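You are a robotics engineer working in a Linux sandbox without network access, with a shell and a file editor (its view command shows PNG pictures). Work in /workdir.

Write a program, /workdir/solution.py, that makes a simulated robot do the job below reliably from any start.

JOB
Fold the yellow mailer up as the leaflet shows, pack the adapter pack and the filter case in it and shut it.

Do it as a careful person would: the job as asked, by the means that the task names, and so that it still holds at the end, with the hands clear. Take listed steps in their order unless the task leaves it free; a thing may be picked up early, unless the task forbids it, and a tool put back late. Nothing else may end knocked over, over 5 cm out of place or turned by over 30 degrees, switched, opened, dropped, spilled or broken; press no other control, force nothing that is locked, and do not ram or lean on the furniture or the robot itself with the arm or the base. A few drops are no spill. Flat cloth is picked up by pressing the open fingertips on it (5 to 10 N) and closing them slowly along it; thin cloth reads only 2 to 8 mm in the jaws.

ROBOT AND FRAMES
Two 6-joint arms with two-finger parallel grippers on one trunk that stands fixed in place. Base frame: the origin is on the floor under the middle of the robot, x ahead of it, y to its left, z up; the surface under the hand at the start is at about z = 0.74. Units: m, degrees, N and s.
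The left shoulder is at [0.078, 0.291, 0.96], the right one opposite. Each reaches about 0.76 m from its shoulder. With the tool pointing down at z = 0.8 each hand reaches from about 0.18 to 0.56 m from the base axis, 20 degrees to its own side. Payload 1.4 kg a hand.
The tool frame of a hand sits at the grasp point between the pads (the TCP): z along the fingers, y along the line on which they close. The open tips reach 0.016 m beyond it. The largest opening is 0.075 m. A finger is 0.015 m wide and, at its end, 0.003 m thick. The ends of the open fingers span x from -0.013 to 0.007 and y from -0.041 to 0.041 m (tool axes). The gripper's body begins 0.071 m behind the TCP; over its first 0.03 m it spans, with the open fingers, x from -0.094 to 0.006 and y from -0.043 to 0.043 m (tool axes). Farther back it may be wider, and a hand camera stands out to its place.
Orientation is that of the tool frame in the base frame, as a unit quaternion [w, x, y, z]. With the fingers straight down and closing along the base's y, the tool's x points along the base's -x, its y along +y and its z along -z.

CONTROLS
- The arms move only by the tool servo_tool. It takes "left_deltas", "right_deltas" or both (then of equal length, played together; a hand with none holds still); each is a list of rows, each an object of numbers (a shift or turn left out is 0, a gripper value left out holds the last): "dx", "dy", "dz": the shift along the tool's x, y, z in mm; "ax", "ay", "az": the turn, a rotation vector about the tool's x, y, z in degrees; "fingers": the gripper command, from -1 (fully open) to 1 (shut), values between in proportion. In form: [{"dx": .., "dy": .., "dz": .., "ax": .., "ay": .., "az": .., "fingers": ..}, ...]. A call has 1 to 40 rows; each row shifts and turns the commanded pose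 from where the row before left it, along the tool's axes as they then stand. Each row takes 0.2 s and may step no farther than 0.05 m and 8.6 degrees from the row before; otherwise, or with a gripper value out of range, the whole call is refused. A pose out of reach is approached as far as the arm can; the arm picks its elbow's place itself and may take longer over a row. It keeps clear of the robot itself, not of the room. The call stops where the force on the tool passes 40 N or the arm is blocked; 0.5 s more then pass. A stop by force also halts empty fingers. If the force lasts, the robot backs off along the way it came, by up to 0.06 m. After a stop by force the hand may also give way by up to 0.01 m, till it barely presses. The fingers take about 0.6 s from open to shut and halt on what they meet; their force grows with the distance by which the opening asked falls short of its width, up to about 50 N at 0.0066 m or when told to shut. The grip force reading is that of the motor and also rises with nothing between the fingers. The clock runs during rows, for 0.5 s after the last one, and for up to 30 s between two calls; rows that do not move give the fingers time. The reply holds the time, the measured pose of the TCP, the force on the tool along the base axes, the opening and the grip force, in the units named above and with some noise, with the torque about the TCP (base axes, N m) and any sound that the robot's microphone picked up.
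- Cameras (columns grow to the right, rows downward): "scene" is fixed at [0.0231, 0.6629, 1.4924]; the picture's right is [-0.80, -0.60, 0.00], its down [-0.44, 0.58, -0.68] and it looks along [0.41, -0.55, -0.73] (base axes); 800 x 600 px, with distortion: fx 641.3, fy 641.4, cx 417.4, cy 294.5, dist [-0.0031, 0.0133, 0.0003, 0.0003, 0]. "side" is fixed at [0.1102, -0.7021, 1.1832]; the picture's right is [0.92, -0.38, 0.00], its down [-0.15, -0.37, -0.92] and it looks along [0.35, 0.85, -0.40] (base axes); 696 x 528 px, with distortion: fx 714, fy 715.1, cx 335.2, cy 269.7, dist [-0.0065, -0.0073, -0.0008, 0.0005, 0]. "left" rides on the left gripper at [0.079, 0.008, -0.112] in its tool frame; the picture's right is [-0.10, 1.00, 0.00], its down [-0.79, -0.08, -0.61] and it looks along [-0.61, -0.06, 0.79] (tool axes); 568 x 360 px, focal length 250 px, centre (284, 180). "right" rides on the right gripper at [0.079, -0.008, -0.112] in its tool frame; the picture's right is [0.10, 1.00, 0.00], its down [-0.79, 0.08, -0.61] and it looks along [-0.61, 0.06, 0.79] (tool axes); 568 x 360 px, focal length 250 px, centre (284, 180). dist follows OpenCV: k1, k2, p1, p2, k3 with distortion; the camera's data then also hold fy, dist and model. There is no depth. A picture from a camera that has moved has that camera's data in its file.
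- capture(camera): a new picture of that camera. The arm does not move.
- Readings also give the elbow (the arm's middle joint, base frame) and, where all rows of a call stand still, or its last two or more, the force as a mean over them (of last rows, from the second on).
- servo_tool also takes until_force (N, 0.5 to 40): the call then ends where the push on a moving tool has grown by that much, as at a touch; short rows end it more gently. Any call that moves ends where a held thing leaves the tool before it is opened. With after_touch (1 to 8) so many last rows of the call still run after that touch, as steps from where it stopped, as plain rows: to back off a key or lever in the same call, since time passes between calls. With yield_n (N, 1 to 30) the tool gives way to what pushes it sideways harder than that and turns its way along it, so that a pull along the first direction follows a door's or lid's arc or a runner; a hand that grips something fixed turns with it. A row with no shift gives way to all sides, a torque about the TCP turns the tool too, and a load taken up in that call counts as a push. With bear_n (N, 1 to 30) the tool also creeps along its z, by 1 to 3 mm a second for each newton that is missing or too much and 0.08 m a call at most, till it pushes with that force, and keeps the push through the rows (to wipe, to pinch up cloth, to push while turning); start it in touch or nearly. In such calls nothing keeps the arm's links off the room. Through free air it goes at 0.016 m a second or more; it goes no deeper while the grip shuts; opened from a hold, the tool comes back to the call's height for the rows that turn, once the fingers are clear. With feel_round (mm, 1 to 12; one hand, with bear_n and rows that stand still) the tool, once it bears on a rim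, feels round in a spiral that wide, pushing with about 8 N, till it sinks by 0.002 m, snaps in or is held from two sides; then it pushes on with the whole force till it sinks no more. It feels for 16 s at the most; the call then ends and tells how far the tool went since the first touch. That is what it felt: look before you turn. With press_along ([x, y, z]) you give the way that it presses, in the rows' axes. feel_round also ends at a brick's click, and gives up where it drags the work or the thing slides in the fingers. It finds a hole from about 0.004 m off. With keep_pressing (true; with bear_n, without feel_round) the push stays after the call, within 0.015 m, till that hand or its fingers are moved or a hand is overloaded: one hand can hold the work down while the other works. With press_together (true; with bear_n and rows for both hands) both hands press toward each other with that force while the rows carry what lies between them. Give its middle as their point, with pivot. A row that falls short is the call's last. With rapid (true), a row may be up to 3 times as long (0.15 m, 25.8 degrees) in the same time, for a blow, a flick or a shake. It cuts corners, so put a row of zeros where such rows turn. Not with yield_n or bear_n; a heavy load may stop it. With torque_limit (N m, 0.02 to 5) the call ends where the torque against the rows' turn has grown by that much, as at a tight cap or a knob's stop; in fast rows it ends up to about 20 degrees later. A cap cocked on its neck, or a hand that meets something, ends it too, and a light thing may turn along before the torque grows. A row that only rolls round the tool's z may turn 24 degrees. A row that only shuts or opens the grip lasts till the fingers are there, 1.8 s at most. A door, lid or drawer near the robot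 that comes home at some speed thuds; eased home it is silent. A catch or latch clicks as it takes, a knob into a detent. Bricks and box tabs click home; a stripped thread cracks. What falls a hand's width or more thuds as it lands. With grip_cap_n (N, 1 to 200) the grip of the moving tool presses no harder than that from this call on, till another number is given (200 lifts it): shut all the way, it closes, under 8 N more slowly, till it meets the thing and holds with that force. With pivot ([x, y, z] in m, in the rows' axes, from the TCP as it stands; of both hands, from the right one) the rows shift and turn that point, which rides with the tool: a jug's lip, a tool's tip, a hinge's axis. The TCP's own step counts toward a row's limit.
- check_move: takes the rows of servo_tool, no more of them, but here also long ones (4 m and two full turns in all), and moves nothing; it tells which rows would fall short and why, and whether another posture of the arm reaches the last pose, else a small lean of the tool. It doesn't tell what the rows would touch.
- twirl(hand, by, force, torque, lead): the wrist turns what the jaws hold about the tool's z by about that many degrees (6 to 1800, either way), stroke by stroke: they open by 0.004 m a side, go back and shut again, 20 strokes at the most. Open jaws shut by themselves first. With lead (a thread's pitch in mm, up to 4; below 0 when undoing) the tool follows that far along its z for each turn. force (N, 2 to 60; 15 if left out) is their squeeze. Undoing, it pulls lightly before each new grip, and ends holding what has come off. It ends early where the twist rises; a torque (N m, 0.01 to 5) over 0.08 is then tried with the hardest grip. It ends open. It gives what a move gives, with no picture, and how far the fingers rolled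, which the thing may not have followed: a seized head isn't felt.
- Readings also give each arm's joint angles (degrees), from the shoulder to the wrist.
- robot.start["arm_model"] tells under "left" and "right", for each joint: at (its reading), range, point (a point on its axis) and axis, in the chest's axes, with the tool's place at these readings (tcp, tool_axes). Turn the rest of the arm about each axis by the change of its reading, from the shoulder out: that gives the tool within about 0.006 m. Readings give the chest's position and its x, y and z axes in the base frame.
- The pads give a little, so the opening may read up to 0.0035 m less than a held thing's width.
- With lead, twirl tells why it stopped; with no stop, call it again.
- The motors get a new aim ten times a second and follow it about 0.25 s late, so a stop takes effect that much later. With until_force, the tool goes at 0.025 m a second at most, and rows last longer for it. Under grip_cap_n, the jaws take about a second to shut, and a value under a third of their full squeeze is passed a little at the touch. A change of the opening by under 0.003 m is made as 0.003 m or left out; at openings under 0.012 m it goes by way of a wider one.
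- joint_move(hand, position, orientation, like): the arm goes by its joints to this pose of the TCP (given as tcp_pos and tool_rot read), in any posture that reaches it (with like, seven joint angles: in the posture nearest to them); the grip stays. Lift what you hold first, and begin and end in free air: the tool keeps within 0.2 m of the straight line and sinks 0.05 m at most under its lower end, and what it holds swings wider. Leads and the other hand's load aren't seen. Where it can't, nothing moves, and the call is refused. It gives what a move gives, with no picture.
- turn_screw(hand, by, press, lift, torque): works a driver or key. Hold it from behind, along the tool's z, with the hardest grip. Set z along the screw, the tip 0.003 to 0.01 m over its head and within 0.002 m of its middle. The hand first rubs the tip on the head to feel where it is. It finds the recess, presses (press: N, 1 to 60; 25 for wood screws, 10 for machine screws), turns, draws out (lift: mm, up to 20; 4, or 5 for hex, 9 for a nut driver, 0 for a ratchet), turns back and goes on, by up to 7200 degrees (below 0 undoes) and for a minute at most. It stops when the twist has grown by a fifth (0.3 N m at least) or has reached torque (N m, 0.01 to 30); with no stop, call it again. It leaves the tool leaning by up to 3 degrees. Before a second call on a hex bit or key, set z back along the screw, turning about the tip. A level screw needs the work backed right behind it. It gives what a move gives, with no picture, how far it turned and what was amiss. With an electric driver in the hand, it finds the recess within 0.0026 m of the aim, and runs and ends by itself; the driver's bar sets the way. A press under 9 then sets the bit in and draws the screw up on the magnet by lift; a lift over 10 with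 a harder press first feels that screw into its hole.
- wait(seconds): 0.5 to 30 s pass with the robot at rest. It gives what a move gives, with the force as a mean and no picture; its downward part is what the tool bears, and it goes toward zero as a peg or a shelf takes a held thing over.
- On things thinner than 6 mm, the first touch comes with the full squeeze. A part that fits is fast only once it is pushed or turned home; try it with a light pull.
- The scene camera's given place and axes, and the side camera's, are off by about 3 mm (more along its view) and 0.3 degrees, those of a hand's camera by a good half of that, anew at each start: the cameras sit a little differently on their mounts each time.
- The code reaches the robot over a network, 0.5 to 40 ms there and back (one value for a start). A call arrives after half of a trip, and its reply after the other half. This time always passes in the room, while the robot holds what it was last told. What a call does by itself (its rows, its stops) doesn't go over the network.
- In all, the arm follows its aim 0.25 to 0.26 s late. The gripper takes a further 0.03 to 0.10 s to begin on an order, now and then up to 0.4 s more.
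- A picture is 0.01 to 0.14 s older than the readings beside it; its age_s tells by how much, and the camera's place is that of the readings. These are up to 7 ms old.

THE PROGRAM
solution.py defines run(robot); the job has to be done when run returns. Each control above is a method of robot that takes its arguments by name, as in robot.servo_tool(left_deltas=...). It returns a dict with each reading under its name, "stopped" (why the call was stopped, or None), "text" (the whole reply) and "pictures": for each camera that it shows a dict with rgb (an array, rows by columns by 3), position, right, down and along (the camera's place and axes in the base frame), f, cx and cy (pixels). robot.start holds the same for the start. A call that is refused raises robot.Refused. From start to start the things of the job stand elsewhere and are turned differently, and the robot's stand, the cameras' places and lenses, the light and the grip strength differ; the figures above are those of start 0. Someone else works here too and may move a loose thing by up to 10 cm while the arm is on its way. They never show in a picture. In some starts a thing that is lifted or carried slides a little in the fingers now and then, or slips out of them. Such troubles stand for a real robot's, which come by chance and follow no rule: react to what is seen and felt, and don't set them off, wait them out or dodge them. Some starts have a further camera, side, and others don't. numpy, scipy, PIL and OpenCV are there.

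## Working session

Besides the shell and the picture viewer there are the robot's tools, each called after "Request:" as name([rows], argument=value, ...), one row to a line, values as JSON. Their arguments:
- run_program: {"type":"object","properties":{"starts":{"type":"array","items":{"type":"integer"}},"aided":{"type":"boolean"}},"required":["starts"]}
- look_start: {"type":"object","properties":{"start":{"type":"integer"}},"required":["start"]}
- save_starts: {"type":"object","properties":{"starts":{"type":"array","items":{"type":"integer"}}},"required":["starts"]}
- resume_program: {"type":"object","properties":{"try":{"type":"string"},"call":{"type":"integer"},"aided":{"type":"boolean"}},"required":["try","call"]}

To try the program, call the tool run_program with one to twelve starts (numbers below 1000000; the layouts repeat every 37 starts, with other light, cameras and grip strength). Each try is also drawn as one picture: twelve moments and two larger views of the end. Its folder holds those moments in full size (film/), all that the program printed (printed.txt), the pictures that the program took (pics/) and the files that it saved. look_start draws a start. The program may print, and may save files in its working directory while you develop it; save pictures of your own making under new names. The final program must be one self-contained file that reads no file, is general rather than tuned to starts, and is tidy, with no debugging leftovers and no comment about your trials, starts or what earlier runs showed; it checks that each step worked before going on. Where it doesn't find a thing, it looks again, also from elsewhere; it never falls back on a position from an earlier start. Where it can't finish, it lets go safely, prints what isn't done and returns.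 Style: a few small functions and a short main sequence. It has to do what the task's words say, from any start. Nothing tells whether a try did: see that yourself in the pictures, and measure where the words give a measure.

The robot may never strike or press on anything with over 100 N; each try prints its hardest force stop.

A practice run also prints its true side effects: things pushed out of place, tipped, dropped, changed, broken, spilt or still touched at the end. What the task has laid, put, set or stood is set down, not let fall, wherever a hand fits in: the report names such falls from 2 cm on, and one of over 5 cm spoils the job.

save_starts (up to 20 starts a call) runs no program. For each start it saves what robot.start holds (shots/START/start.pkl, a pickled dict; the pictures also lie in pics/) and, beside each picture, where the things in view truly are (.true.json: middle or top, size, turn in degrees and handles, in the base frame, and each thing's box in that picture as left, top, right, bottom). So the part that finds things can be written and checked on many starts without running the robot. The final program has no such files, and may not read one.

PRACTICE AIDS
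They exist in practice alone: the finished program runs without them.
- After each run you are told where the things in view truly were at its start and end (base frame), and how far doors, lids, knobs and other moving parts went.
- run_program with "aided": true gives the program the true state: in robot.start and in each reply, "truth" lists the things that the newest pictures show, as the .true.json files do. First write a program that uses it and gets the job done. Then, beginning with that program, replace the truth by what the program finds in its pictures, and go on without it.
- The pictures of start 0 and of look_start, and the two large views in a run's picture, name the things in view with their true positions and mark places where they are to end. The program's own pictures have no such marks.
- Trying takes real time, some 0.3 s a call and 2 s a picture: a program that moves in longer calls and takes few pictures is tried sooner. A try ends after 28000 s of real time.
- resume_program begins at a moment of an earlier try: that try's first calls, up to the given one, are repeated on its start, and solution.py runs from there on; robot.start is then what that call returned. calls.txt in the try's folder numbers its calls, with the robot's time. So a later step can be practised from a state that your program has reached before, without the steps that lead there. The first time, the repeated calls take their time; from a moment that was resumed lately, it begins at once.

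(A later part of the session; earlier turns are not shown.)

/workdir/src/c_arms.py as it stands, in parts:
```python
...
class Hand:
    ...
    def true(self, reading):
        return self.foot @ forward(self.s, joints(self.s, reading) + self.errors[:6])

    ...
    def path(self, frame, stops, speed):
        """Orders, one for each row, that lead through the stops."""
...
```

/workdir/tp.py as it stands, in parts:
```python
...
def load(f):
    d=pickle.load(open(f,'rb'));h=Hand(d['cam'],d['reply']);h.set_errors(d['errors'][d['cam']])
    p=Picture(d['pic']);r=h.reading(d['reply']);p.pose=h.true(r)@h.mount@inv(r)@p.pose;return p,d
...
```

```bash
cd /workdir && ls -t v | head -80 | tr '\n' ' '; ls v | grep -i leaf; grep -il leaflet *.py | head; python - <<'EOF'
import json
d=json.load(open('/workdir/shots/0/pics/000_scene.true.json')) if __import__('os').path.exists('/workdir/shots/0/pics/000_scene.true.json') else None
if d:
    for t in (d if isinstance(d,list) else d.get('things',d)): print(str(t)[:260])
EOF
```

```text
f15.png s2.txt s1.txt lid1.png a.png b.png top1.png top0.png r2.png r26.png r7.png c.png {'name': 'yellow mailer', 'centre': [0.395, 0.176, 0.741], 'size': [0.176, 0.113, 0.003], 'yaw': -80.0, 'tilt': 0, 'foot_top_z': [0.74, 0.743], 'box': [347, 286, 469, 395]}
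{'name': 'adapter pack', 'centre': [0.385, -0.105, 0.753], 'size': [0.052, 0.072, 0.018], 'yaw': -3.0, 'tilt': 0, 'foot_top_z': [0.744, 0.762], 'box': [489, 214, 538, 254]}
{'name': 'yellow mailer inside', 'top': [0.399, 0.177, 0.743], 'size': [0.132, 0.086], 'yaw': -80.0}
{'name': 'filter case', 'centre': [0.379, -0.195, 0.752], 'size': [0.056, 0.056, 0.017], 'yaw': -3.0, 'tilt': 0, 'foot_top_z': [0.744, 0.761], 'box': [521, 193, 563, 225]}
{'name': 'goods tray', 'centre': [0.382, -0.15, 0.746], 'size': [0.12, 0.2, 0.013], 'yaw': -3.0, 'tilt': 0, 'foot_top_z': [0.74, 0.753], 'box': [468, 183, 579, 269]}
{'name': 'yellow mailer right inner wall', 'centre': [0.427, -0.007, 0.741], 'handles': [[0.431, -0.029, 0.741]], 'moves': 'turns', 'axis': [-0.98, -0.18, 0.0], 'pivot': [0.422, 0.023, 0.741], 'now': 0.0, 'shut_open': [90.0, 0.0], 'box': [425, 239, 495, 281]}
{'name': 'yellow mailer right front ear', 'centre': [0.33, 0.053, 0.741], 'handles': [[0.337, 0.034, 0.741]], 'moves': 'turns', 'axis': [-0.98, -0.18, 0.0], 'pivot': [0.323, 0.077, 0.741], 'now': -0.0, 'shut_open': [90.0, 0.0], 'box': [469, 290, 508, 324]}
{'name': 'yellow mailer right wall top', 'centre': [0.422, 0.026, 0.741], 'moves': 'turns', 'axis': [-0.98, -0.18, 0.0], 'pivot': [0.421, 0.029, 0.741], 'now': 0.0, 'shut_open': [90.0, 0.0], 'box': [422, 260, 483, 284]}
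{'name': 'yellow mailer right outer wall', 'centre': [0.416, 0.059, 0.741], 'moves': 'turns', 'axis': [-0.98, -0.18, 0.0], 'pivot': [0.41, 0.089, 0.741], 'now': -0.0, 'shut_open': [90.0, 0.0], 'box': [404, 262, 484, 310]}
{'name': 'yellow mailer front wall', 'centre': [0.309, 0.161, 0.741], 'moves': 'turns', 'axis': [-0.18, 0.98, 0.0], 'pivot': [0.339, 0.166, 0.741], 'now': 0.0, 'shut_open': [90.0, 0.0], 'box': [419, 311, 504, 410]}
{'name': 'yellow mailer left front ear', 'centre': [0.291, 0.269, 0.741], 'handles': [[0.292, 0.289, 0.741]], 'moves': 'turns', 'axis': [0.98, 0.18, 0.0], 'pivot': [0.293, 0.244, 0.741], 'now': -0.0, 'shut_open': [90.0, 0.0], 'box': [405, 393, 457, 435]}
{'name': 'yellow mailer left outer wall', 'centre': [0.374, 0.293, 0.741], 'moves': 'turns', 'axis': [0.98, 0.18, 0.0], 'pivot': [0.379, 0.263, 0.741], 'now': -0.0, 'shut_open': [90.0, 0.0], 'box': [324, 365, 417, 430]}
{'name': 'yellow mailer right back ear', 'centre': [0.498, 0.083, 0.741], 'handles': [[0.498, 0.063, 0.741]], 'moves': 'turns', 'axis': [-0.98, -0.18, 0.0], 'pivot': [0.496, 0.108, 0.741], 'now': 0.0, 'shut_open': [90.0, 0.0], 'box': [372, 259, 415, 286]}
{'name': 'yellow mailer back wall', 'centre': [0.481, 0.191, 0.741], 'moves': 'turns', 'axis': [0.18, -0.98, 0.0], 'pivot': [0.45, 0.186, 0.741], 'now': -0.0, 'shut_open': [90.0, 0.0], 'box': [313, 275, 403, 363]}
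{'name': 'yellow mailer left wall top', 'centre': [0.368, 0.327, 0.741], 'moves': 'turns', 'axis': [0.98, 0.18, 0.0], 'pivot': [0.369, 0.323, 0.741], 'now': 0.0, 'shut_open': [90.0, 0.0], 'box': [325, 397, 395, 430]}
{'name': 'yellow mailer left inner wall', 'centre': [0.362, 0.359, 0.741], 'handles': [[0.358, 0.381, 0.741]], 'moves': 'turns', 'axis': [0.98, 0.18, 0.0], 'pivot': [0.367, 0.33, 0.741], 'now': 0.0, 'shut_open': [90.0, 0.0], 'box': [302, 400, 393, 467]}
```

View /workdir/start0/pics/000_scene.png

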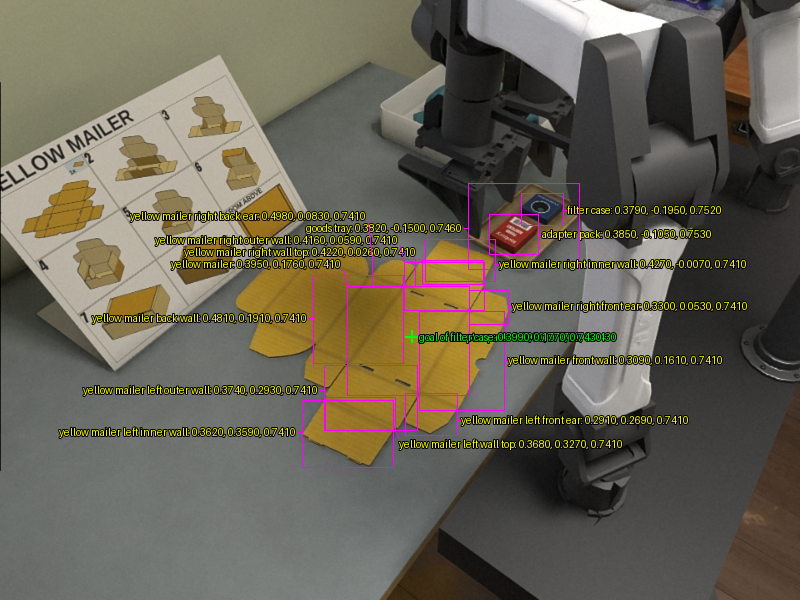

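```bash
cd /workdir && python - <<'EOF'
import json,glob,cv2,numpy as np
best=[]
for f in glob.glob('shots/*/pics/000_*.true.json'):
    d=json.load(open(f)); d=d if isinstance(d,list) else d.get('things',d)
    for t in d:
        if 'leaflet' in t['name'].lower() or 'sheet' in t['name'].lower() or 'instr' in t['name'].lower():
            b=t['box'];best.append(((b[2]-b[0])*(b[3]-b[1]),f,t))
best.sort(key=lambda e:-e[0]);print(best[:3])
names=set()
for f in glob.glob('shots/*/pics/000_scene.true.json'):
    d=json.load(open(f)); d=d if isinstance(d,list) else d.get('things',d)
    names|={t['name'] for t in d}
print(names)
im=cv2.imread('shots/0/pics/000_scene.png')
src=np.float32([[-45,183],[219,55],[330,262],[116,371]])
H=cv2.getPerspectiveTransform(src,np.float32([[0,0],[1200,0],[1200,1000],[0,1000]]))
cv2.imwrite('v/leaf.png',cv2.warpPerspective(im,H,(1200,1000),flags=cv2.INTER_CUBIC))
EOF
```

```text
[]
{'yellow mailer inside', 'yellow mailer right lid wing', 'yellow mailer left inner wall', 'yellow mailer tuck flap', 'yellow mailer right outer wall', 'yellow mailer', 'yellow mailer right front ear', 'yellow mailer lid', 'washing basket', 'yellow mailer left back ear', 'yellow mailer left outer wall', 'yellow mailer front wall', 'yellow mailer right wall top', 'yellow mailer left wall top', 'goods tray', 'yellow mailer right inner wall', 'yellow mailer right back ear', 'yellow mailer back wall', 'adapter pack', 'filter case', 'yellow mailer left lid wing', 'teal t-shirt', 'yellow mailer left front ear'}
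```

View /workdir/v/leaf.png

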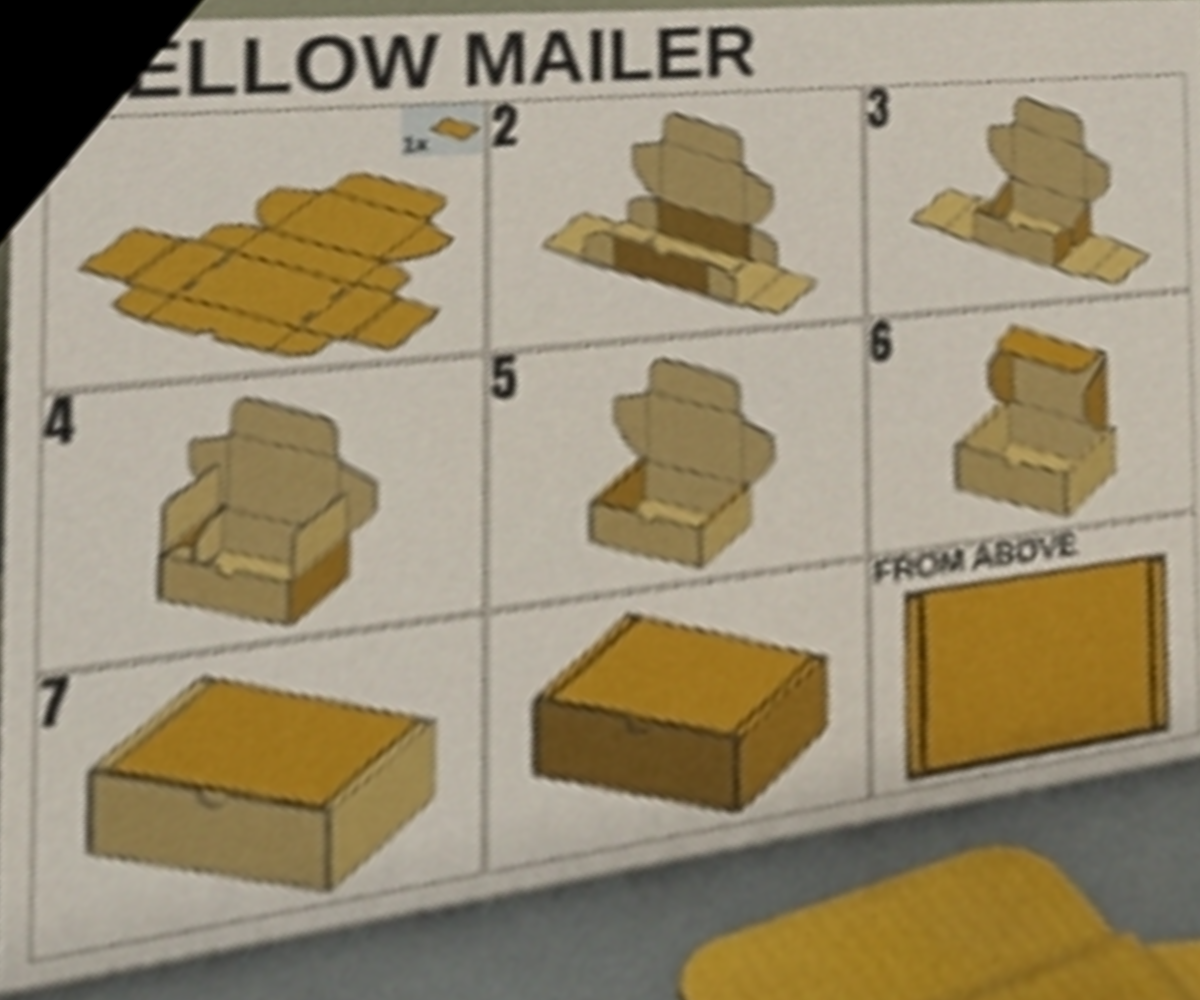

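Request:
run_program(starts=[1132,1112,1505,1509,1515,1516,1483,1490,1491,1493,1494,1496], aided=true)

```text
start 1132: the program ran to its end; ended at 640 s after 320 calls; force stops 0; side effects: none; picture: runs/100_start1132/film.png
truly, at the start (base frame, m): yellow mailer middle [0.467, 0.064, 0.741], turned -21.0 degrees; adapter pack middle [0.551, -0.239, 0.753], turned -69.0 degrees; yellow mailer inside top [0.468, 0.067, 0.743], turned -21.0 degrees; filter case middle [0.466, -0.271, 0.752], turned -69.0 degrees; goods tray middle [0.508, -0.255, 0.746], turned -69.0 degrees; yellow mailer left lid wing middle [0.435, 0.261, 0.741], turned to 0.0 degrees (shut 90.0, open 0.0); yellow mailer front wall middle [0.436, -0.017, 0.741], turned to 0.0 degrees (shut 90.0, open 0.0); yellow mailer left front ear middle [0.334, 0.022, 0.741], turned to -0.0 degrees (shut 90.0, open 0.0); yellow mailer tuck flap middle [0.556, 0.301, 0.741], turned to -0.0 degrees (shut 90.0, open 0.0); yellow mailer right front ear middle [0.539, -0.055, 0.741], turned to -0.0 degrees (shut 90.0, open 0.0); yellow mailer left back ear middle [0.394, 0.183, 0.741], turned to 0.0 degrees (shut 90.0, open 0.0); yellow mailer lid middle [0.528, 0.225, 0.741], turned to -0.0 degrees (shut 90.0, open 0.0); yellow mailer left outer wall middle [0.355, 0.106, 0.741], turned to -0.0 degrees (shut 90.0, open 0.0); yellow mailer left wall top middle [0.324, 0.118, 0.741], turned to 0.0 degrees (shut 90.0, open 0.0); yellow mailer left inner wall middle [0.293, 0.13, 0.741], turned to 0.0 degrees (shut 90.0, open 0.0); yellow mailer right outer wall middle [0.578, 0.022, 0.741], turned to -0.0 degrees (shut 90.0, open 0.0)
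truly, at the end (base frame, m): yellow mailer middle [0.407, 0.13, 0.741], turned -82.0 degrees; adapter pack middle [0.401, 0.167, 0.752], turned -82.0 degrees; yellow mailer inside top [0.411, 0.13, 0.743], turned -82.0 degrees; filter case middle [0.416, 0.098, 0.751], turned -82.0 degrees; yellow mailer right wall top middle [0.42, 0.045, 0.803], turned to 81.2 degrees (shut 90.0, open 0.0); yellow mailer left wall top middle [0.395, 0.214, 0.803], turned to 84.2 degrees (shut 90.0, open 0.0); yellow mailer right front ear middle [0.388, 0.041, 0.771], turned to 89.5 degrees (shut 90.0, open 0.0); yellow mailer left front ear middle [0.364, 0.209, 0.771], turned to 89.5 degrees (shut 90.0, open 0.0); yellow mailer right outer wall middle [0.42, 0.042, 0.772], turned to 89.6 degrees (shut 90.0, open 0.0); yellow mailer right lid wing middle [0.419, 0.054, 0.778], turned to 92.2 degrees (shut 90.0, open 0.0); yellow mailer left outer wall middle [0.395, 0.217, 0.772], turned to 89.6 degrees (shut 90.0, open 0.0); yellow mailer right inner wall middle [0.419, 0.049, 0.774], turned to 98.1 degrees (shut 90.0, open 0.0); yellow mailer left lid wing middle [0.397, 0.206, 0.778], turned to 90.2 degrees (shut 90.0, open 0.0); yellow mailer left inner wall middle [0.396, 0.21, 0.773], turned to 95.1 degrees (shut 90.0, open 0.0); yellow mailer right back ear middle [0.45, 0.05, 0.77], turned to 89.5 degrees (shut 90.0, open 0.0); yellow mailer left back ear middle [0.426, 0.218, 0.77], turned to 89.5 degrees (shut 90.0, open 0.0)
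truly, parts that move: yellow mailer left lid wing turns from 90 (shut) to 0 (open) degrees: 0 at the start, 0 to 151.9 on the way, 90.2 at the end; yellow mailer front wall turns from 90 (shut) to 0 (open) degrees: 0 at the start, 0 to 140 on the way, 89.2 at the end; yellow mailer left front ear turns from 90 (shut) to 0 (open) degrees: -0 at the start, -10.6 to 142 on the way, 89.5 at the end; yellow mailer tuck flap turns from 90 (shut) to 0 (open) degrees: -0 at the start, -1.3 to 116.9 on the way, 88.4 at the end; yellow mailer right front ear turns from 90 (shut) to 0 (open) degrees: -0 at the start, -10.6 to 143 on the way, 89.5 at the end; yellow mailer left back ear turns from 90 (shut) to 0 (open) degrees: 0 at the start, -54.8 to 140.5 on the way, 89.5 at the end; yellow mailer lid turns from 90 (shut) to 0 (open) degrees: -0 at the start, -2.5 to 91.2 on the way, 91.2 at the end; yellow mailer left outer wall turns from 90 (shut) to 0 (open) degrees: -0 at the start, -0 to 90.4 on the way, 89.6 at the end
  solved 1.6 [5, 5] [474.9  69.   69.8] [467.  64.  69.]
slide the mailer within reach x4
  solved 1.6 [5, 5] [403.2 136.5  10.5] [394. 130.  10.]
  !KEY 181 roll_side left  ow 3: the arm would meet the other arm; short by 0.006 m and 0.0 degrees)
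  !KEY 182 roll_side left  ow 1: the arm would meet the other arm; short by 0.006 m and 0.0 degrees)
  !KEY 183 roll_side left  ow 1: the arm would meet the other arm; short by 0.006 m and 0.0 degrees)
  !KEY 184 roll_side left  ow 1: the arm would meet the other arm; short by 0.006 m and 0.0 degrees)
  !KEY 185 roll_side left  ow 1: the arm would meet the other arm; short by 0.006 m and 0.0 degrees)
  !STOP 311 shut_lid stopped in row 4 (left hand): the held thing left the tool; the commanded pose is now the measured o

start 1112: the program ran to its end; ended at 615 s after 302 calls; force stops 0; side effects: none; picture: runs/100_start1112/film.png
truly, at the start (base frame, m): yellow mailer middle [0.417, 0.047, 0.741], turned -94.0 degrees; adapter pack middle [0.597, -0.298, 0.753], turned 158.0 degrees; yellow mailer inside top [0.421, 0.047, 0.743], turned -94.0 degrees; filter case middle [0.631, -0.215, 0.752], turned 158.0 degrees; yellow mailer front wall middle [0.33, 0.053, 0.741], turned to 0.0 degrees (shut 90.0, open 0.0); yellow mailer left front ear middle [0.339, 0.163, 0.741], turned to -0.0 degrees (shut 90.0, open 0.0); yellow mailer left outer wall middle [0.426, 0.166, 0.741], turned to -0.0 degrees (shut 90.0, open 0.0); yellow mailer left wall top middle [0.428, 0.199, 0.741], turned to 0.0 degrees (shut 90.0, open 0.0); yellow mailer right front ear middle [0.323, -0.056, 0.741], turned to -0.0 degrees (shut 90.0, open 0.0); yellow mailer left inner wall middle [0.431, 0.233, 0.741], turned to 0.0 degrees (shut 90.0, open 0.0); yellow mailer back wall middle [0.504, 0.04, 0.741], turned to -0.0 degrees (shut 90.0, open 0.0); yellow mailer right outer wall middle [0.408, -0.072, 0.741], turned to -0.0 degrees (shut 90.0, open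 0.0); yellow mailer left back ear middle [0.51, 0.15, 0.741], turned to 0.0 degrees (shut 90.0, open 0.0); yellow mailer right wall top middle [0.405, -0.105, 0.741], turned to 0.0 degrees (shut 90.0, open 0.0); yellow mailer right back ear middle [0.494, -0.069, 0.741], turned to 0.0 degrees (shut 90.0, open 0.0); yellow mailer right inner wall middle [0.403, -0.139, 0.741], turned to 0.0 degrees (shut 90.0, open 0.0)
truly, at the end (base frame, m): yellow mailer middle [0.412, 0.142, 0.741], turned -81.0 degrees; adapter pack middle [0.403, 0.179, 0.752], turned 101.0 degrees; yellow mailer inside top [0.416, 0.143, 0.743], turned -81.0 degrees; filter case middle [0.414, 0.109, 0.751], turned -170.0 degrees; yellow mailer right wall top middle [0.425, 0.058, 0.803], turned to 81.9 degrees (shut 90.0, open 0.0); yellow mailer left wall top middle [0.399, 0.227, 0.803], turned to 83.7 degrees (shut 90.0, open 0.0); yellow mailer right front ear middle [0.394, 0.053, 0.771], turned to 89.5 degrees (shut 90.0, open 0.0); yellow mailer left front ear middle [0.368, 0.222, 0.771], turned to 89.5 degrees (shut 90.0, open 0.0); yellow mailer right outer wall middle [0.426, 0.055, 0.772], turned to 89.6 degrees (shut 90.0, open 0.0); yellow mailer right lid wing middle [0.424, 0.068, 0.778], turned to 93.7 degrees (shut 90.0, open 0.0); yellow mailer right inner wall middle [0.425, 0.062, 0.773], turned to 97.4 degrees (shut 90.0, open 0.0); yellow mailer left outer wall middle [0.399, 0.23, 0.772], turned to 89.6 degrees (shut 90.0, open 0.0); yellow mailer left lid wing middle [0.401, 0.216, 0.778], turned to 96.2 degrees (shut 90.0, open 0.0); yellow mailer left inner wall middle [0.4, 0.223, 0.773], turned to 95.6 degrees (shut 90.0, open 0.0); yellow mailer right back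 ear middle [0.456, 0.063, 0.77], turned to 89.5 degrees (shut 90.0, open 0.0); yellow mailer left back ear middle [0.43, 0.231, 0.77], turned to 89.5 degrees (shut 90.0, open 0.0)
truly, parts that move: yellow mailer front wall turns from 90 (shut) to 0 (open) degrees: 0 at the start, 0 to 142.3 on the way, 89.2 at the end; yellow mailer left front ear turns from 90 (shut) to 0 (open) degrees: -0 at the start, -16.2 to 141.3 on the way, 89.5 at the end; yellow mailer left outer wall turns from 90 (shut) to 0 (open) degrees: -0 at the start, -0 to 90.4 on the way, 89.6 at the end; yellow mailer left wall top turns from 90 (shut) to 0 (open) degrees: 0 at the start, -0.4 to 99.3 on the way, 83.7 at the end; yellow mailer right front ear turns from 90 (shut) to 0 (open) degrees: -0 at the start, -16.2 to 139.7 on the way, 89.5 at the end; yellow mailer left inner wall turns from 90 (shut) to 0 (open) degrees: 0 at the start, 0 to 109 on the way, 95.6 at the end; yellow mailer back wall turns from 90 (shut) to 0 (open) degrees: -0 at the start, -0.2 to 152.5 on the way, 91.2 at the end; yellow mailer right outer wall turns from 90 (shut) to 0 (open) degrees: -0 at the start, -0 to 90.4 on the way, 89.6 at the end
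  solved 1.7 [5, 5] [411.9  45.9  -4.2] [417.  47.  -4.]
slide the mailer within reach x3
  solved 2.1 [5, 5] [392.4 143.2   9.1] [399. 142.   9.]

start 1505: the program ran to its end; ended at 704 s after 349 calls; force stops 0; side effects: filter case was dropped, not set down; filter case was let fall 6 cm into its place; picture: runs/100_start1505/film.png
truly, at the start (base frame, m): yellow mailer middle [0.4, 0.303, 0.741], turned 140.0 degrees; adapter pack middle [0.432, -0.092, 0.753], turned -56.0 degrees; yellow mailer inside top [0.397, 0.3, 0.743], turned 140.0 degrees; filter case middle [0.358, -0.142, 0.752], turned -56.0 degrees; yellow mailer back wall middle [0.343, 0.236, 0.741], turned to -0.0 degrees (shut 90.0, open 0.0); yellow mailer lid middle [0.288, 0.171, 0.741], turned to -0.0 degrees (shut 90.0, open 0.0); yellow mailer right back ear middle [0.261, 0.309, 0.741], turned to 0.0 degrees (shut 90.0, open 0.0); yellow mailer right lid wing middle [0.212, 0.235, 0.741], turned to 0.0 degrees (shut 90.0, open 0.0); yellow mailer left back ear middle [0.428, 0.166, 0.741], turned to 0.0 degrees (shut 90.0, open 0.0); yellow mailer left lid wing middle [0.363, 0.106, 0.741], turned to 0.0 degrees (shut 90.0, open 0.0); yellow mailer right outer wall middle [0.309, 0.38, 0.741], turned to -0.0 degrees (shut 90.0, open 0.0); yellow mailer tuck flap middle [0.235, 0.109, 0.741], turned to -0.0 degrees (shut 90.0, open 0.0); yellow mailer right wall top middle [0.283, 0.402, 0.741], turned to 0.0 degrees (shut 90.0, open 0.0); yellow mailer left outer wall middle [0.49, 0.226, 0.741], turned to -0.0 degrees (shut 90.0, open 0.0); yellow mailer front wall middle [0.456, 0.369, 0.741], turned to 0.0 degrees (shut 90.0, open 0.0); yellow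 mailer right inner wall middle [0.258, 0.423, 0.741], turned to 0.0 degrees (shut 90.0, open 0.0)
truly, at the end (base frame, m): yellow mailer middle [0.416, 0.134, 0.741], turned -80.0 degrees; adapter pack middle [0.409, 0.172, 0.752], turned -79.0 degrees; yellow mailer inside top [0.42, 0.135, 0.743], turned -80.0 degrees; filter case middle [0.436, 0.1, 0.751], turned 95.0 degrees; yellow mailer right wall top middle [0.43, 0.05, 0.803], turned to 82.3 degrees (shut 90.0, open 0.0); yellow mailer left wall top middle [0.401, 0.218, 0.803], turned to 82.9 degrees (shut 90.0, open 0.0); yellow mailer right front ear middle [0.399, 0.045, 0.771], turned to 89.5 degrees (shut 90.0, open 0.0); yellow mailer left front ear middle [0.37, 0.213, 0.771], turned to 89.5 degrees (shut 90.0, open 0.0); yellow mailer right outer wall middle [0.431, 0.047, 0.772], turned to 89.6 degrees (shut 90.0, open 0.0); yellow mailer right lid wing middle [0.429, 0.058, 0.778], turned to 89.0 degrees (shut 90.0, open 0.0); yellow mailer left outer wall middle [0.401, 0.222, 0.772], turned to 89.6 degrees (shut 90.0, open 0.0); yellow mailer right inner wall middle [0.429, 0.054, 0.773], turned to 97.0 degrees (shut 90.0, open 0.0); yellow mailer left lid wing middle [0.403, 0.211, 0.778], turned to 89.7 degrees (shut 90.0, open 0.0); yellow mailer left inner wall middle [0.402, 0.215, 0.773], turned to 96.3 degrees (shut 90.0, open 0.0); goods tray middle [0.395, -0.117, 0.746], turned -56.0 degrees; yellow mailer right back ear middle [0.461, 0.056, 0.77], turned to 89.5 degrees (shut 90.0, open 0.0)
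truly, parts that move: yellow mailer back wall turns from 90 (shut) to 0 (open) degrees: -0 at the start, -0.6 to 153.6 on the way, 91.2 at the end; yellow mailer lid turns from 90 (shut) to 0 (open) degrees: -0 at the start, -2.4 to 91.2 on the way, 91.2 at the end; yellow mailer right back ear turns from 90 (shut) to 0 (open) degrees: 0 at the start, -49.8 to 137.4 on the way, 89.5 at the end; yellow mailer right lid wing turns from 90 (shut) to 0 (open) degrees: 0 at the start, 0 to 148.6 on the way, 89 at the end; yellow mailer left back ear turns from 90 (shut) to 0 (open) degrees: 0 at the start, -49.8 to 140.1 on the way, 89.5 at the end; yellow mailer left lid wing turns from 90 (shut) to 0 (open) degrees: 0 at the start, 0 to 150.6 on the way, 89.7 at the end; yellow mailer right outer wall turns from 90 (shut) to 0 (open) degrees: -0 at the start, -0.2 to 90.4 on the way, 89.6 at the end; yellow mailer tuck flap turns from 90 (shut) to 0 (open) degrees: -0 at the start, -14 to 118.1 on the way, 88.4 at the end
  solved 2.6 [5, 5] [ 387.8  306.9 -130.1] [ 400.  303. -130.]
slide the mailer within reach x6
  solved 2.1 [5, 5] [392.9 222.4  11.2] [405. 218.  11.]
  !STOP 289 set_in stopped in row 4 (right hand): the held thing left the tool; the commanded pose is now the measured 
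pack the filter case: the arm stopped: stopped in row 4 (right hand): the held thing left the tool; the commanded pose is now the measured one

start 1509: the program ran to its end; ended at 664 s after 331 calls; force stops 0; side effects: none; picture: runs/100_start1509/film.png
truly, at the start (base frame, m): yellow mailer middle [0.458, 0.245, 0.741], turned -18.0 degrees; adapter pack middle [0.519, -0.089, 0.753], turned 100.0 degrees; yellow mailer inside top [0.459, 0.249, 0.743], turned -18.0 degrees; filter case middle [0.608, -0.074, 0.752], turned 100.0 degrees; yellow mailer left wall top middle [0.312, 0.291, 0.741], turned to -0.0 degrees (shut 90.0, open 0.0); yellow mailer left outer wall middle [0.344, 0.281, 0.741], turned to -0.0 degrees (shut 90.0, open 0.0); yellow mailer left front ear middle [0.327, 0.197, 0.741], turned to -0.0 degrees (shut 90.0, open 0.0); yellow mailer left inner wall middle [0.28, 0.302, 0.741], turned to -0.0 degrees (shut 90.0, open 0.0); yellow mailer left back ear middle [0.379, 0.36, 0.741], turned to 0.0 degrees (shut 90.0, open 0.0); yellow mailer front wall middle [0.431, 0.162, 0.741], turned to 0.0 degrees (shut 90.0, open 0.0); yellow mailer back wall middle [0.484, 0.328, 0.741], turned to -0.0 degrees (shut 90.0, open 0.0); yellow mailer left lid wing middle [0.416, 0.44, 0.741], turned to 0.0 degrees (shut 90.0, open 0.0); yellow mailer right front ear middle [0.536, 0.13, 0.741], turned to -0.0 degrees (shut 90.0, open 0.0); yellow mailer lid middle [0.51, 0.409, 0.741], turned to -0.0 degrees (shut 90.0, open 0.0); yellow mailer right outer wall middle [0.571, 0.208, 0.741], turned to -0.0 degrees (shut 90.0, open 0.0); yellow mailer right back ear middle [0.589, 0.293, 0.741], turned to 0.0 degrees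 (shut 90.0, open 0.0)
truly, at the end (base frame, m): yellow mailer middle [0.4, 0.148, 0.741], turned -80.0 degrees; adapter pack middle [0.389, 0.185, 0.752], turned 102.0 degrees; yellow mailer inside top [0.404, 0.148, 0.743], turned -80.0 degrees; filter case middle [0.403, 0.117, 0.751], turned 102.0 degrees; yellow mailer right wall top middle [0.415, 0.064, 0.803], turned to 82.1 degrees (shut 90.0, open 0.0); yellow mailer left wall top middle [0.384, 0.232, 0.803], turned to 83.5 degrees (shut 90.0, open 0.0); yellow mailer right front ear middle [0.383, 0.058, 0.771], turned to 89.5 degrees (shut 90.0, open 0.0); yellow mailer left front ear middle [0.353, 0.226, 0.771], turned to 89.5 degrees (shut 90.0, open 0.0); yellow mailer right outer wall middle [0.415, 0.061, 0.772], turned to 89.6 degrees (shut 90.0, open 0.0); yellow mailer right lid wing middle [0.414, 0.073, 0.778], turned to 92.9 degrees (shut 90.0, open 0.0); yellow mailer left outer wall middle [0.384, 0.235, 0.772], turned to 89.6 degrees (shut 90.0, open 0.0); yellow mailer right inner wall middle [0.414, 0.068, 0.773], turned to 97.1 degrees (shut 90.0, open 0.0); yellow mailer left inner wall middle [0.385, 0.228, 0.773], turned to 95.8 degrees (shut 90.0, open 0.0); yellow mailer left lid wing middle [0.387, 0.22, 0.778], turned to 98.2 degrees (shut 90.0, open 0.0); yellow mailer right back ear middle [0.445, 0.07, 0.77], turned to 89.5 degrees (shut 90.0, open 0.0); yellow mailer left back ear middle [0.415, 0.237, 0.77], turned to 89.5 degrees (shut 90.0, open 0.0)
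truly, parts that move: yellow mailer left wall top turns from 90 (shut) to 0 (open) degrees: -0 at the start, -0.4 to 99.4 on the way, 83.5 at the end; yellow mailer left outer wall turns from 90 (shut) to 0 (open) degrees: -0 at the start, -0.1 to 90.4 on the way, 89.6 at the end; yellow mailer left front ear turns from 90 (shut) to 0 (open) degrees: -0 at the start, -11.5 to 143.2 on the way, 89.5 at the end; yellow mailer left inner wall turns from 90 (shut) to 0 (open) degrees: -0 at the start, -0 to 109.2 on the way, 95.8 at the end; yellow mailer left back ear turns from 90 (shut) to 0 (open) degrees: 0 at the start, -54 to 144 on the way, 89.5 at the end; yellow mailer front wall turns from 90 (shut) to 0 (open) degrees: 0 at the start, 0 to 140.4 on the way, 89.2 at the end; yellow mailer back wall turns from 90 (shut) to 0 (open) degrees: -0 at the start, -0.5 to 154.8 on the way, 91.2 at the end; yellow mailer left lid wing turns from 90 (shut) to 0 (open) degrees: 0 at the start, 0 to 164.5 on the way, 98.2 at the end
  solved 2.7 [5, 5] [463.6 241.3  71.5] [458. 245.  72.]
slide the mailer within reach x4
  solved 2.9 [5, 5] [403.5 178.5   8.7] [396. 183.   9.]

start 1515: the program ran to its end; ended at 668 s after 327 calls; force stops 0; side effects: none; picture: runs/100_start1515/film.png
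truly, at the start (base frame, m): yellow mailer middle [0.454, 0.049, 0.741], turned -121.0 degrees; adapter pack middle [0.544, -0.286, 0.753], turned 86.0 degrees; yellow mailer inside top [0.457, 0.047, 0.743], turned -121.0 degrees; filter case middle [0.634, -0.292, 0.752], turned 86.0 degrees; yellow mailer right inner wall middle [0.359, -0.111, 0.741], turned to 0.0 degrees (shut 90.0, open 0.0); yellow mailer right wall top middle [0.376, -0.082, 0.741], turned to 0.0 degrees (shut 90.0, open 0.0); yellow mailer right outer wall middle [0.393, -0.053, 0.741], turned to -0.0 degrees (shut 90.0, open 0.0); yellow mailer right back ear middle [0.471, -0.089, 0.741], turned to 0.0 degrees (shut 90.0, open 0.0); yellow mailer left front ear middle [0.436, 0.188, 0.741], turned to -0.0 degrees (shut 90.0, open 0.0); yellow mailer right front ear middle [0.324, -0.001, 0.741], turned to -0.0 degrees (shut 90.0, open 0.0); yellow mailer right lid wing middle [0.552, -0.125, 0.741], turned to 0.0 degrees (shut 90.0, open 0.0); goods tray middle [0.589, -0.289, 0.746], turned 86.0 degrees; yellow mailer left inner wall middle [0.549, 0.209, 0.741], turned to 0.0 degrees (shut 90.0, open 0.0); yellow mailer front wall middle [0.379, 0.094, 0.741], turned to 0.0 degrees (shut 90.0, open 0.0); yellow mailer left wall top middle [0.532, 0.181, 0.741], turned to 0.0 degrees (shut 90.0, open 0.0); yellow mailer left outer wall middle [0.515, 0.152, 0.741], turned to -0.0 degrees (shut 90.0, open 0.0)
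truly, at the end (base frame, m): yellow mailer middle [0.421, 0.14, 0.741], turned -80.0 degrees; adapter pack middle [0.412, 0.177, 0.752], turned 102.0 degrees; yellow mailer inside top [0.425, 0.141, 0.743], turned -80.0 degrees; filter case middle [0.422, 0.107, 0.751], turned 102.0 degrees; yellow mailer right wall top middle [0.436, 0.056, 0.803], turned to 82.5 degrees (shut 90.0, open 0.0); yellow mailer left wall top middle [0.406, 0.224, 0.803], turned to 84.2 degrees (shut 90.0, open 0.0); yellow mailer right front ear middle [0.404, 0.051, 0.771], turned to 89.5 degrees (shut 90.0, open 0.0); yellow mailer left front ear middle [0.374, 0.218, 0.771], turned to 89.5 degrees (shut 90.0, open 0.0); yellow mailer right outer wall middle [0.436, 0.053, 0.772], turned to 89.6 degrees (shut 90.0, open 0.0); yellow mailer right lid wing middle [0.435, 0.064, 0.778], turned to 89.0 degrees (shut 90.0, open 0.0); yellow mailer right inner wall middle [0.435, 0.06, 0.773], turned to 96.8 degrees (shut 90.0, open 0.0); yellow mailer left outer wall middle [0.405, 0.227, 0.772], turned to 89.6 degrees (shut 90.0, open 0.0); yellow mailer left lid wing middle [0.408, 0.214, 0.778], turned to 95.7 degrees (shut 90.0, open 0.0); yellow mailer left inner wall middle [0.406, 0.22, 0.773], turned to 95.1 degrees (shut 90.0, open 0.0); yellow mailer right back ear middle [0.466, 0.062, 0.77], turned to 89.5 degrees (shut 90.0, open 0.0); yellow mailer left back ear middle [0.436, 0.229, 0.77], turned to 89.5 degrees (shut 90.0, open 0.0)
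truly, parts that move: yellow mailer right inner wall turns from 90 (shut) to 0 (open) degrees: 0 at the start, 0 to 106.1 on the way, 96.8 at the end; yellow mailer right wall top turns from 90 (shut) to 0 (open) degrees: 0 at the start, -0.6 to 99.5 on the way, 82.5 at the end; yellow mailer right outer wall turns from 90 (shut) to 0 (open) degrees: -0 at the start, -0.1 to 90.4 on the way, 89.6 at the end; yellow mailer right back ear turns from 90 (shut) to 0 (open) degrees: 0 at the start, -50.6 to 139.7 on the way, 89.5 at the end; yellow mailer left front ear turns from 90 (shut) to 0 (open) degrees: -0 at the start, -11 to 143 on the way, 89.5 at the end; yellow mailer right front ear turns from 90 (shut) to 0 (open) degrees: -0 at the start, -11 to 143.2 on the way, 89.5 at the end; yellow mailer right lid wing turns from 90 (shut) to 0 (open) degrees: 0 at the start, 0 to 148.8 on the way, 89 at the end; yellow mailer left inner wall turns from 90 (shut) to 0 (open) degrees: 0 at the start, 0 to 107 on the way, 95.1 at the end
  solved 1.8 [5, 5] [444.1  47.  -31.2] [454.  49. -31.]
slide the mailer within reach x4
  solved 1.8 [5, 5] [392.5 143.    9.1] [403. 144.   9.]
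fold the left lid wing x2

start 1516: the program ran to its end; ended at 639 s after 316 calls; force stops 0; side effects: none; picture: runs/100_start1516/film.png
truly, at the start (base frame, m): yellow mailer middle [0.461, 0.185, 0.741], turned -36.0 degrees; adapter pack middle [0.42, -0.226, 0.753], turned 169.0 degrees; yellow mailer inside top [0.463, 0.188, 0.743], turned -36.0 degrees; filter case middle [0.438, -0.137, 0.752], turned 169.0 degrees; yellow mailer left lid wing middle [0.481, 0.384, 0.741], turned to 0.0 degrees (shut 90.0, open 0.0); yellow mailer left inner wall middle [0.309, 0.293, 0.741], turned to 0.0 degrees (shut 90.0, open 0.0); yellow mailer left back ear middle [0.421, 0.318, 0.741], turned to 0.0 degrees (shut 90.0, open 0.0); yellow mailer left wall top middle [0.337, 0.274, 0.741], turned to -0.0 degrees (shut 90.0, open 0.0); yellow mailer left outer wall middle [0.364, 0.254, 0.741], turned to -0.0 degrees (shut 90.0, open 0.0); goods tray middle [0.429, -0.182, 0.746], turned 169.0 degrees; yellow mailer lid middle [0.561, 0.325, 0.741], turned to -0.0 degrees (shut 90.0, open 0.0); yellow mailer tuck flap middle [0.609, 0.392, 0.741], turned to -0.0 degrees (shut 90.0, open 0.0); yellow mailer back wall middle [0.512, 0.256, 0.741], turned to -0.0 degrees (shut 90.0, open 0.0); yellow mailer left front ear middle [0.322, 0.179, 0.741], turned to -0.0 degrees (shut 90.0, open 0.0)
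truly, at the end (base frame, m): yellow mailer middle [0.408, 0.159, 0.741], turned -80.0 degrees; adapter pack middle [0.398, 0.19, 0.752], turned 102.0 degrees; yellow mailer inside top [0.412, 0.159, 0.743], turned -80.0 degrees; filter case middle [0.412, 0.119, 0.751], turned -168.0 degrees; yellow mailer right wall top middle [0.423, 0.075, 0.803], turned to 82.5 degrees (shut 90.0, open 0.0); yellow mailer left wall top middle [0.393, 0.243, 0.803], turned to 83.8 degrees (shut 90.0, open 0.0); yellow mailer right front ear middle [0.391, 0.069, 0.771], turned to 89.5 degrees (shut 90.0, open 0.0); yellow mailer left front ear middle [0.362, 0.237, 0.771], turned to 89.5 degrees (shut 90.0, open 0.0); yellow mailer right outer wall middle [0.423, 0.072, 0.772], turned to 89.6 degrees (shut 90.0, open 0.0); yellow mailer right lid wing middle [0.422, 0.083, 0.778], turned to 89.0 degrees (shut 90.0, open 0.0); yellow mailer left outer wall middle [0.393, 0.246, 0.772], turned to 89.6 degrees (shut 90.0, open 0.0); yellow mailer right inner wall middle [0.422, 0.079, 0.773], turned to 96.8 degrees (shut 90.0, open 0.0); yellow mailer left lid wing middle [0.396, 0.233, 0.778], turned to 93.2 degrees (shut 90.0, open 0.0); yellow mailer left inner wall middle [0.394, 0.239, 0.773], turned to 95.5 degrees (shut 90.0, open 0.0); yellow mailer right back ear middle [0.453, 0.08, 0.77], turned to 89.5 degrees (shut 90.0, open 0.0); yellow mailer left back ear middle [0.424, 0.248, 0.77], turned to 89.5 degrees (shut 90.0, open 0.0)
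truly, parts that move: yellow mailer left lid wing turns from 90 (shut) to 0 (open) degrees: 0 at the start, 0 to 156.4 on the way, 93.2 at the end; yellow mailer left inner wall turns from 90 (shut) to 0 (open) degrees: 0 at the start, 0 to 108.4 on the way, 95.5 at the end; yellow mailer left back ear turns from 90 (shut) to 0 (open) degrees: 0 at the start, -55.2 to 140.6 on the way, 89.5 at the end; yellow mailer left wall top turns from 90 (shut) to 0 (open) degrees: -0 at the start, -0.4 to 99.4 on the way, 83.8 at the end; yellow mailer left outer wall turns from 90 (shut) to 0 (open) degrees: -0 at the start, -0 to 90.4 on the way, 89.6 at the end; yellow mailer lid turns from 90 (shut) to 0 (open) degrees: -0 at the start, -2.8 to 91.2 on the way, 91.2 at the end; yellow mailer tuck flap turns from 90 (shut) to 0 (open) degrees: -0 at the start, -1.3 to 119.7 on the way, 88.4 at the end; yellow mailer back wall turns from 90 (shut) to 0 (open) degrees: -0 at the start, -0.2 to 155.2 on the way, 91.2 at the end
  solved 1.6 [5, 5] [458.1 181.2  53.8] [461. 185.  54.]
slide the mailer within reach x4
  solved 1.5 [5, 5] [396.  149.9   9.5] [401. 154.  10.]
  !STOP 307 shut_lid stopped in row 2 (left hand): the held thing left the tool; the commanded pose is now the measured o

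start 1483: the program ran to its end; ended at 658 s after 324 calls; force stops 0; side effects: none; picture: runs/100_start1483/film.png
truly, at the start (base frame, m): yellow mailer middle [0.515, 0.279, 0.741], turned -90.0 degrees; adapter pack middle [0.462, -0.115, 0.753], turned 92.0 degrees; yellow mailer inside top [0.519, 0.279, 0.743], turned -90.0 degrees; filter case middle [0.552, -0.112, 0.752], turned 92.0 degrees; yellow mailer left front ear middle [0.429, 0.389, 0.741], turned to -0.0 degrees (shut 90.0, open 0.0); yellow mailer left inner wall middle [0.515, 0.465, 0.741], turned to 0.0 degrees (shut 90.0, open 0.0); yellow mailer left wall top middle [0.515, 0.432, 0.741], turned to 0.0 degrees (shut 90.0, open 0.0); yellow mailer left outer wall middle [0.515, 0.398, 0.741], turned to -0.0 degrees (shut 90.0, open 0.0); yellow mailer front wall middle [0.428, 0.279, 0.741], turned to 0.0 degrees (shut 90.0, open 0.0); goods tray middle [0.507, -0.114, 0.746], turned 92.0 degrees; yellow mailer left back ear middle [0.6, 0.389, 0.741], turned to 0.0 degrees (shut 90.0, open 0.0)
truly, at the end (base frame, m): yellow mailer middle [0.438, 0.125, 0.741], turned -82.0 degrees; adapter pack middle [0.433, 0.162, 0.752], turned 99.0 degrees; yellow mailer inside top [0.442, 0.125, 0.743], turned -82.0 degrees; filter case middle [0.44, 0.091, 0.751], turned 99.0 degrees; yellow mailer right wall top middle [0.449, 0.04, 0.803], turned to 83.4 degrees (shut 90.0, open 0.0); yellow mailer left wall top middle [0.426, 0.209, 0.803], turned to 83.8 degrees (shut 90.0, open 0.0); yellow mailer right front ear middle [0.418, 0.036, 0.771], turned to 89.5 degrees (shut 90.0, open 0.0); yellow mailer left front ear middle [0.395, 0.205, 0.771], turned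 to 89.5 degrees (shut 90.0, open 0.0); yellow mailer right outer wall middle [0.45, 0.037, 0.772], turned to 89.6 degrees (shut 90.0, open 0.0); yellow mailer right lid wing middle [0.449, 0.05, 0.778], turned to 92.9 degrees (shut 90.0, open 0.0); yellow mailer right inner wall middle [0.449, 0.044, 0.773], turned to 95.9 degrees (shut 90.0, open 0.0); yellow mailer left outer wall middle [0.426, 0.212, 0.772], turned to 89.6 degrees (shut 90.0, open 0.0); yellow mailer left lid wing middle [0.428, 0.201, 0.778], turned to 89.0 degrees (shut 90.0, open 0.0); yellow mailer left inner wall middle [0.427, 0.205, 0.773], turned to 95.5 degrees (shut 90.0, open 0.0); yellow mailer right back ear middle [0.48, 0.045, 0.77], turned to 89.5 degrees (shut 90.0, open 0.0); yellow mailer left back ear middle [0.457, 0.213, 0.77], turned to 89.5 degrees (shut 90.0, open 0.0)
truly, parts that move: yellow mailer left front ear turns from 90 (shut) to 0 (open) degrees: -0 at the start, -8.8 to 140 on the way, 89.5 at the end; yellow mailer left inner wall turns from 90 (shut) to 0 (open) degrees: 0 at the start, 0 to 105 on the way, 95.5 at the end; yellow mailer left wall top turns from 90 (shut) to 0 (open) degrees: 0 at the start, -0.4 to 99.2 on the way, 83.8 at the end; yellow mailer left outer wall turns from 90 (shut) to 0 (open) degrees: -0 at the start, -0 to 90.4 on the way, 89.6 at the end; yellow mailer front wall turns from 90 (shut) to 0 (open) degrees: 0 at the start, 0 to 139.1 on the way, 89.2 at the end; yellow mailer left back ear turns from 90 (shut) to 0 (open) degrees: 0 at the start, -50.7 to 147.5 on the way, 89.5 at the end; yellow mailer right front ear turns from 90 (shut) to 0 (open) degrees: -0 at the start, -8.8 to 139.8 on the way, 89.5 at the end; yellow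 mailer back wall turns from 90 (shut) to 0 (open) degrees: -0 at the start, -0.2 to 153.9 on the way, 91.2 at the end
  solved 2.4 [5, 5] [508.4 288.4   0.9] [515. 279.   0.]
slide the mailer within reach x3
  solved 2.0 [5, 5] [414.9 186.5  11.9] [420. 176.  11.]
fold the front wall x3

start 1490: the program ran to its end; ended at 632 s after 302 calls; force stops 0; side effects: none; picture: runs/100_start1490/film.png
truly, at the start (base frame, m): yellow mailer middle [0.406, 0.107, 0.741], turned -61.0 degrees; adapter pack middle [0.429, -0.177, 0.753], turned -106.0 degrees; yellow mailer inside top [0.409, 0.109, 0.743], turned -61.0 degrees; filter case middle [0.343, -0.152, 0.752], turned -106.0 degrees; goods tray middle [0.386, -0.164, 0.746], turned -106.0 degrees; yellow mailer left front ear middle [0.277, 0.161, 0.741], turned to -0.0 degrees (shut 90.0, open 0.0); yellow mailer right front ear middle [0.385, -0.031, 0.741], turned to -0.0 degrees (shut 90.0, open 0.0); yellow mailer left outer wall middle [0.348, 0.211, 0.741], turned to -0.0 degrees (shut 90.0, open 0.0); yellow mailer front wall middle [0.33, 0.065, 0.741], turned to 0.0 degrees (shut 90.0, open 0.0); yellow mailer left wall top middle [0.331, 0.24, 0.741], turned to 0.0 degrees (shut 90.0, open 0.0); yellow mailer right inner wall middle [0.496, -0.056, 0.741], turned to 0.0 degrees (shut 90.0, open 0.0); yellow mailer left inner wall middle [0.315, 0.269, 0.741], turned to 0.0 degrees (shut 90.0, open 0.0); yellow mailer right wall top middle [0.48, -0.027, 0.741], turned to 0.0 degrees (shut 90.0, open 0.0); yellow mailer right outer wall middle [0.464, 0.003, 0.741], turned to -0.0 degrees (shut 90.0, open 0.0); yellow mailer left back ear middle [0.427, 0.245, 0.741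], turned to 0.0 degrees (shut 90.0, open 0.0); yellow mailer back wall middle [0.482, 0.149, 0.741], turned to -0.0 degrees (shut 90.0, open 0.0)
truly, at the end (base frame, m): yellow mailer middle [0.402, 0.148, 0.741], turned -75.0 degrees; adapter pack middle [0.391, 0.183, 0.752], turned -73.0 degrees; yellow mailer inside top [0.406, 0.149, 0.743], turned -75.0 degrees; filter case middle [0.435, 0.109, 0.751], turned -85.0 degrees; yellow mailer left wall top middle [0.379, 0.23, 0.803], turned to 83.1 degrees (shut 90.0, open 0.0); yellow mailer right wall top middle [0.425, 0.066, 0.803], turned to 81.8 degrees (shut 90.0, open 0.0); yellow mailer left front ear middle [0.349, 0.222, 0.771], turned to 89.5 degrees (shut 90.0, open 0.0); yellow mailer right front ear middle [0.394, 0.058, 0.771], turned to 89.5 degrees (shut 90.0, open 0.0); yellow mailer left outer wall middle [0.379, 0.234, 0.772], turned to 89.6 degrees (shut 90.0, open 0.0); yellow mailer left lid wing middle [0.383, 0.221, 0.778], turned to 95.6 degrees (shut 90.0, open 0.0); yellow mailer left inner wall middle [0.38, 0.227, 0.773], turned to 96.2 degrees (shut 90.0, open 0.0); yellow mailer right outer wall middle [0.426, 0.063, 0.772], turned to 89.6 degrees (shut 90.0, open 0.0); yellow mailer right lid wing middle [0.423, 0.074, 0.778], turned to 90.1 degrees (shut 90.0, open 0.0); yellow mailer right inner wall middle [0.424, 0.07, 0.773], turned to 97.4 degrees (shut 90.0, open 0.0); yellow mailer left back ear middle [0.409, 0.239, 0.77], turned to 89.5 degrees (shut 90.0, open 0.0); yellow mailer right back ear middle [0.454, 0.074, 0.77], turned to 89.5 degrees (shut 90.0, open 0.0)
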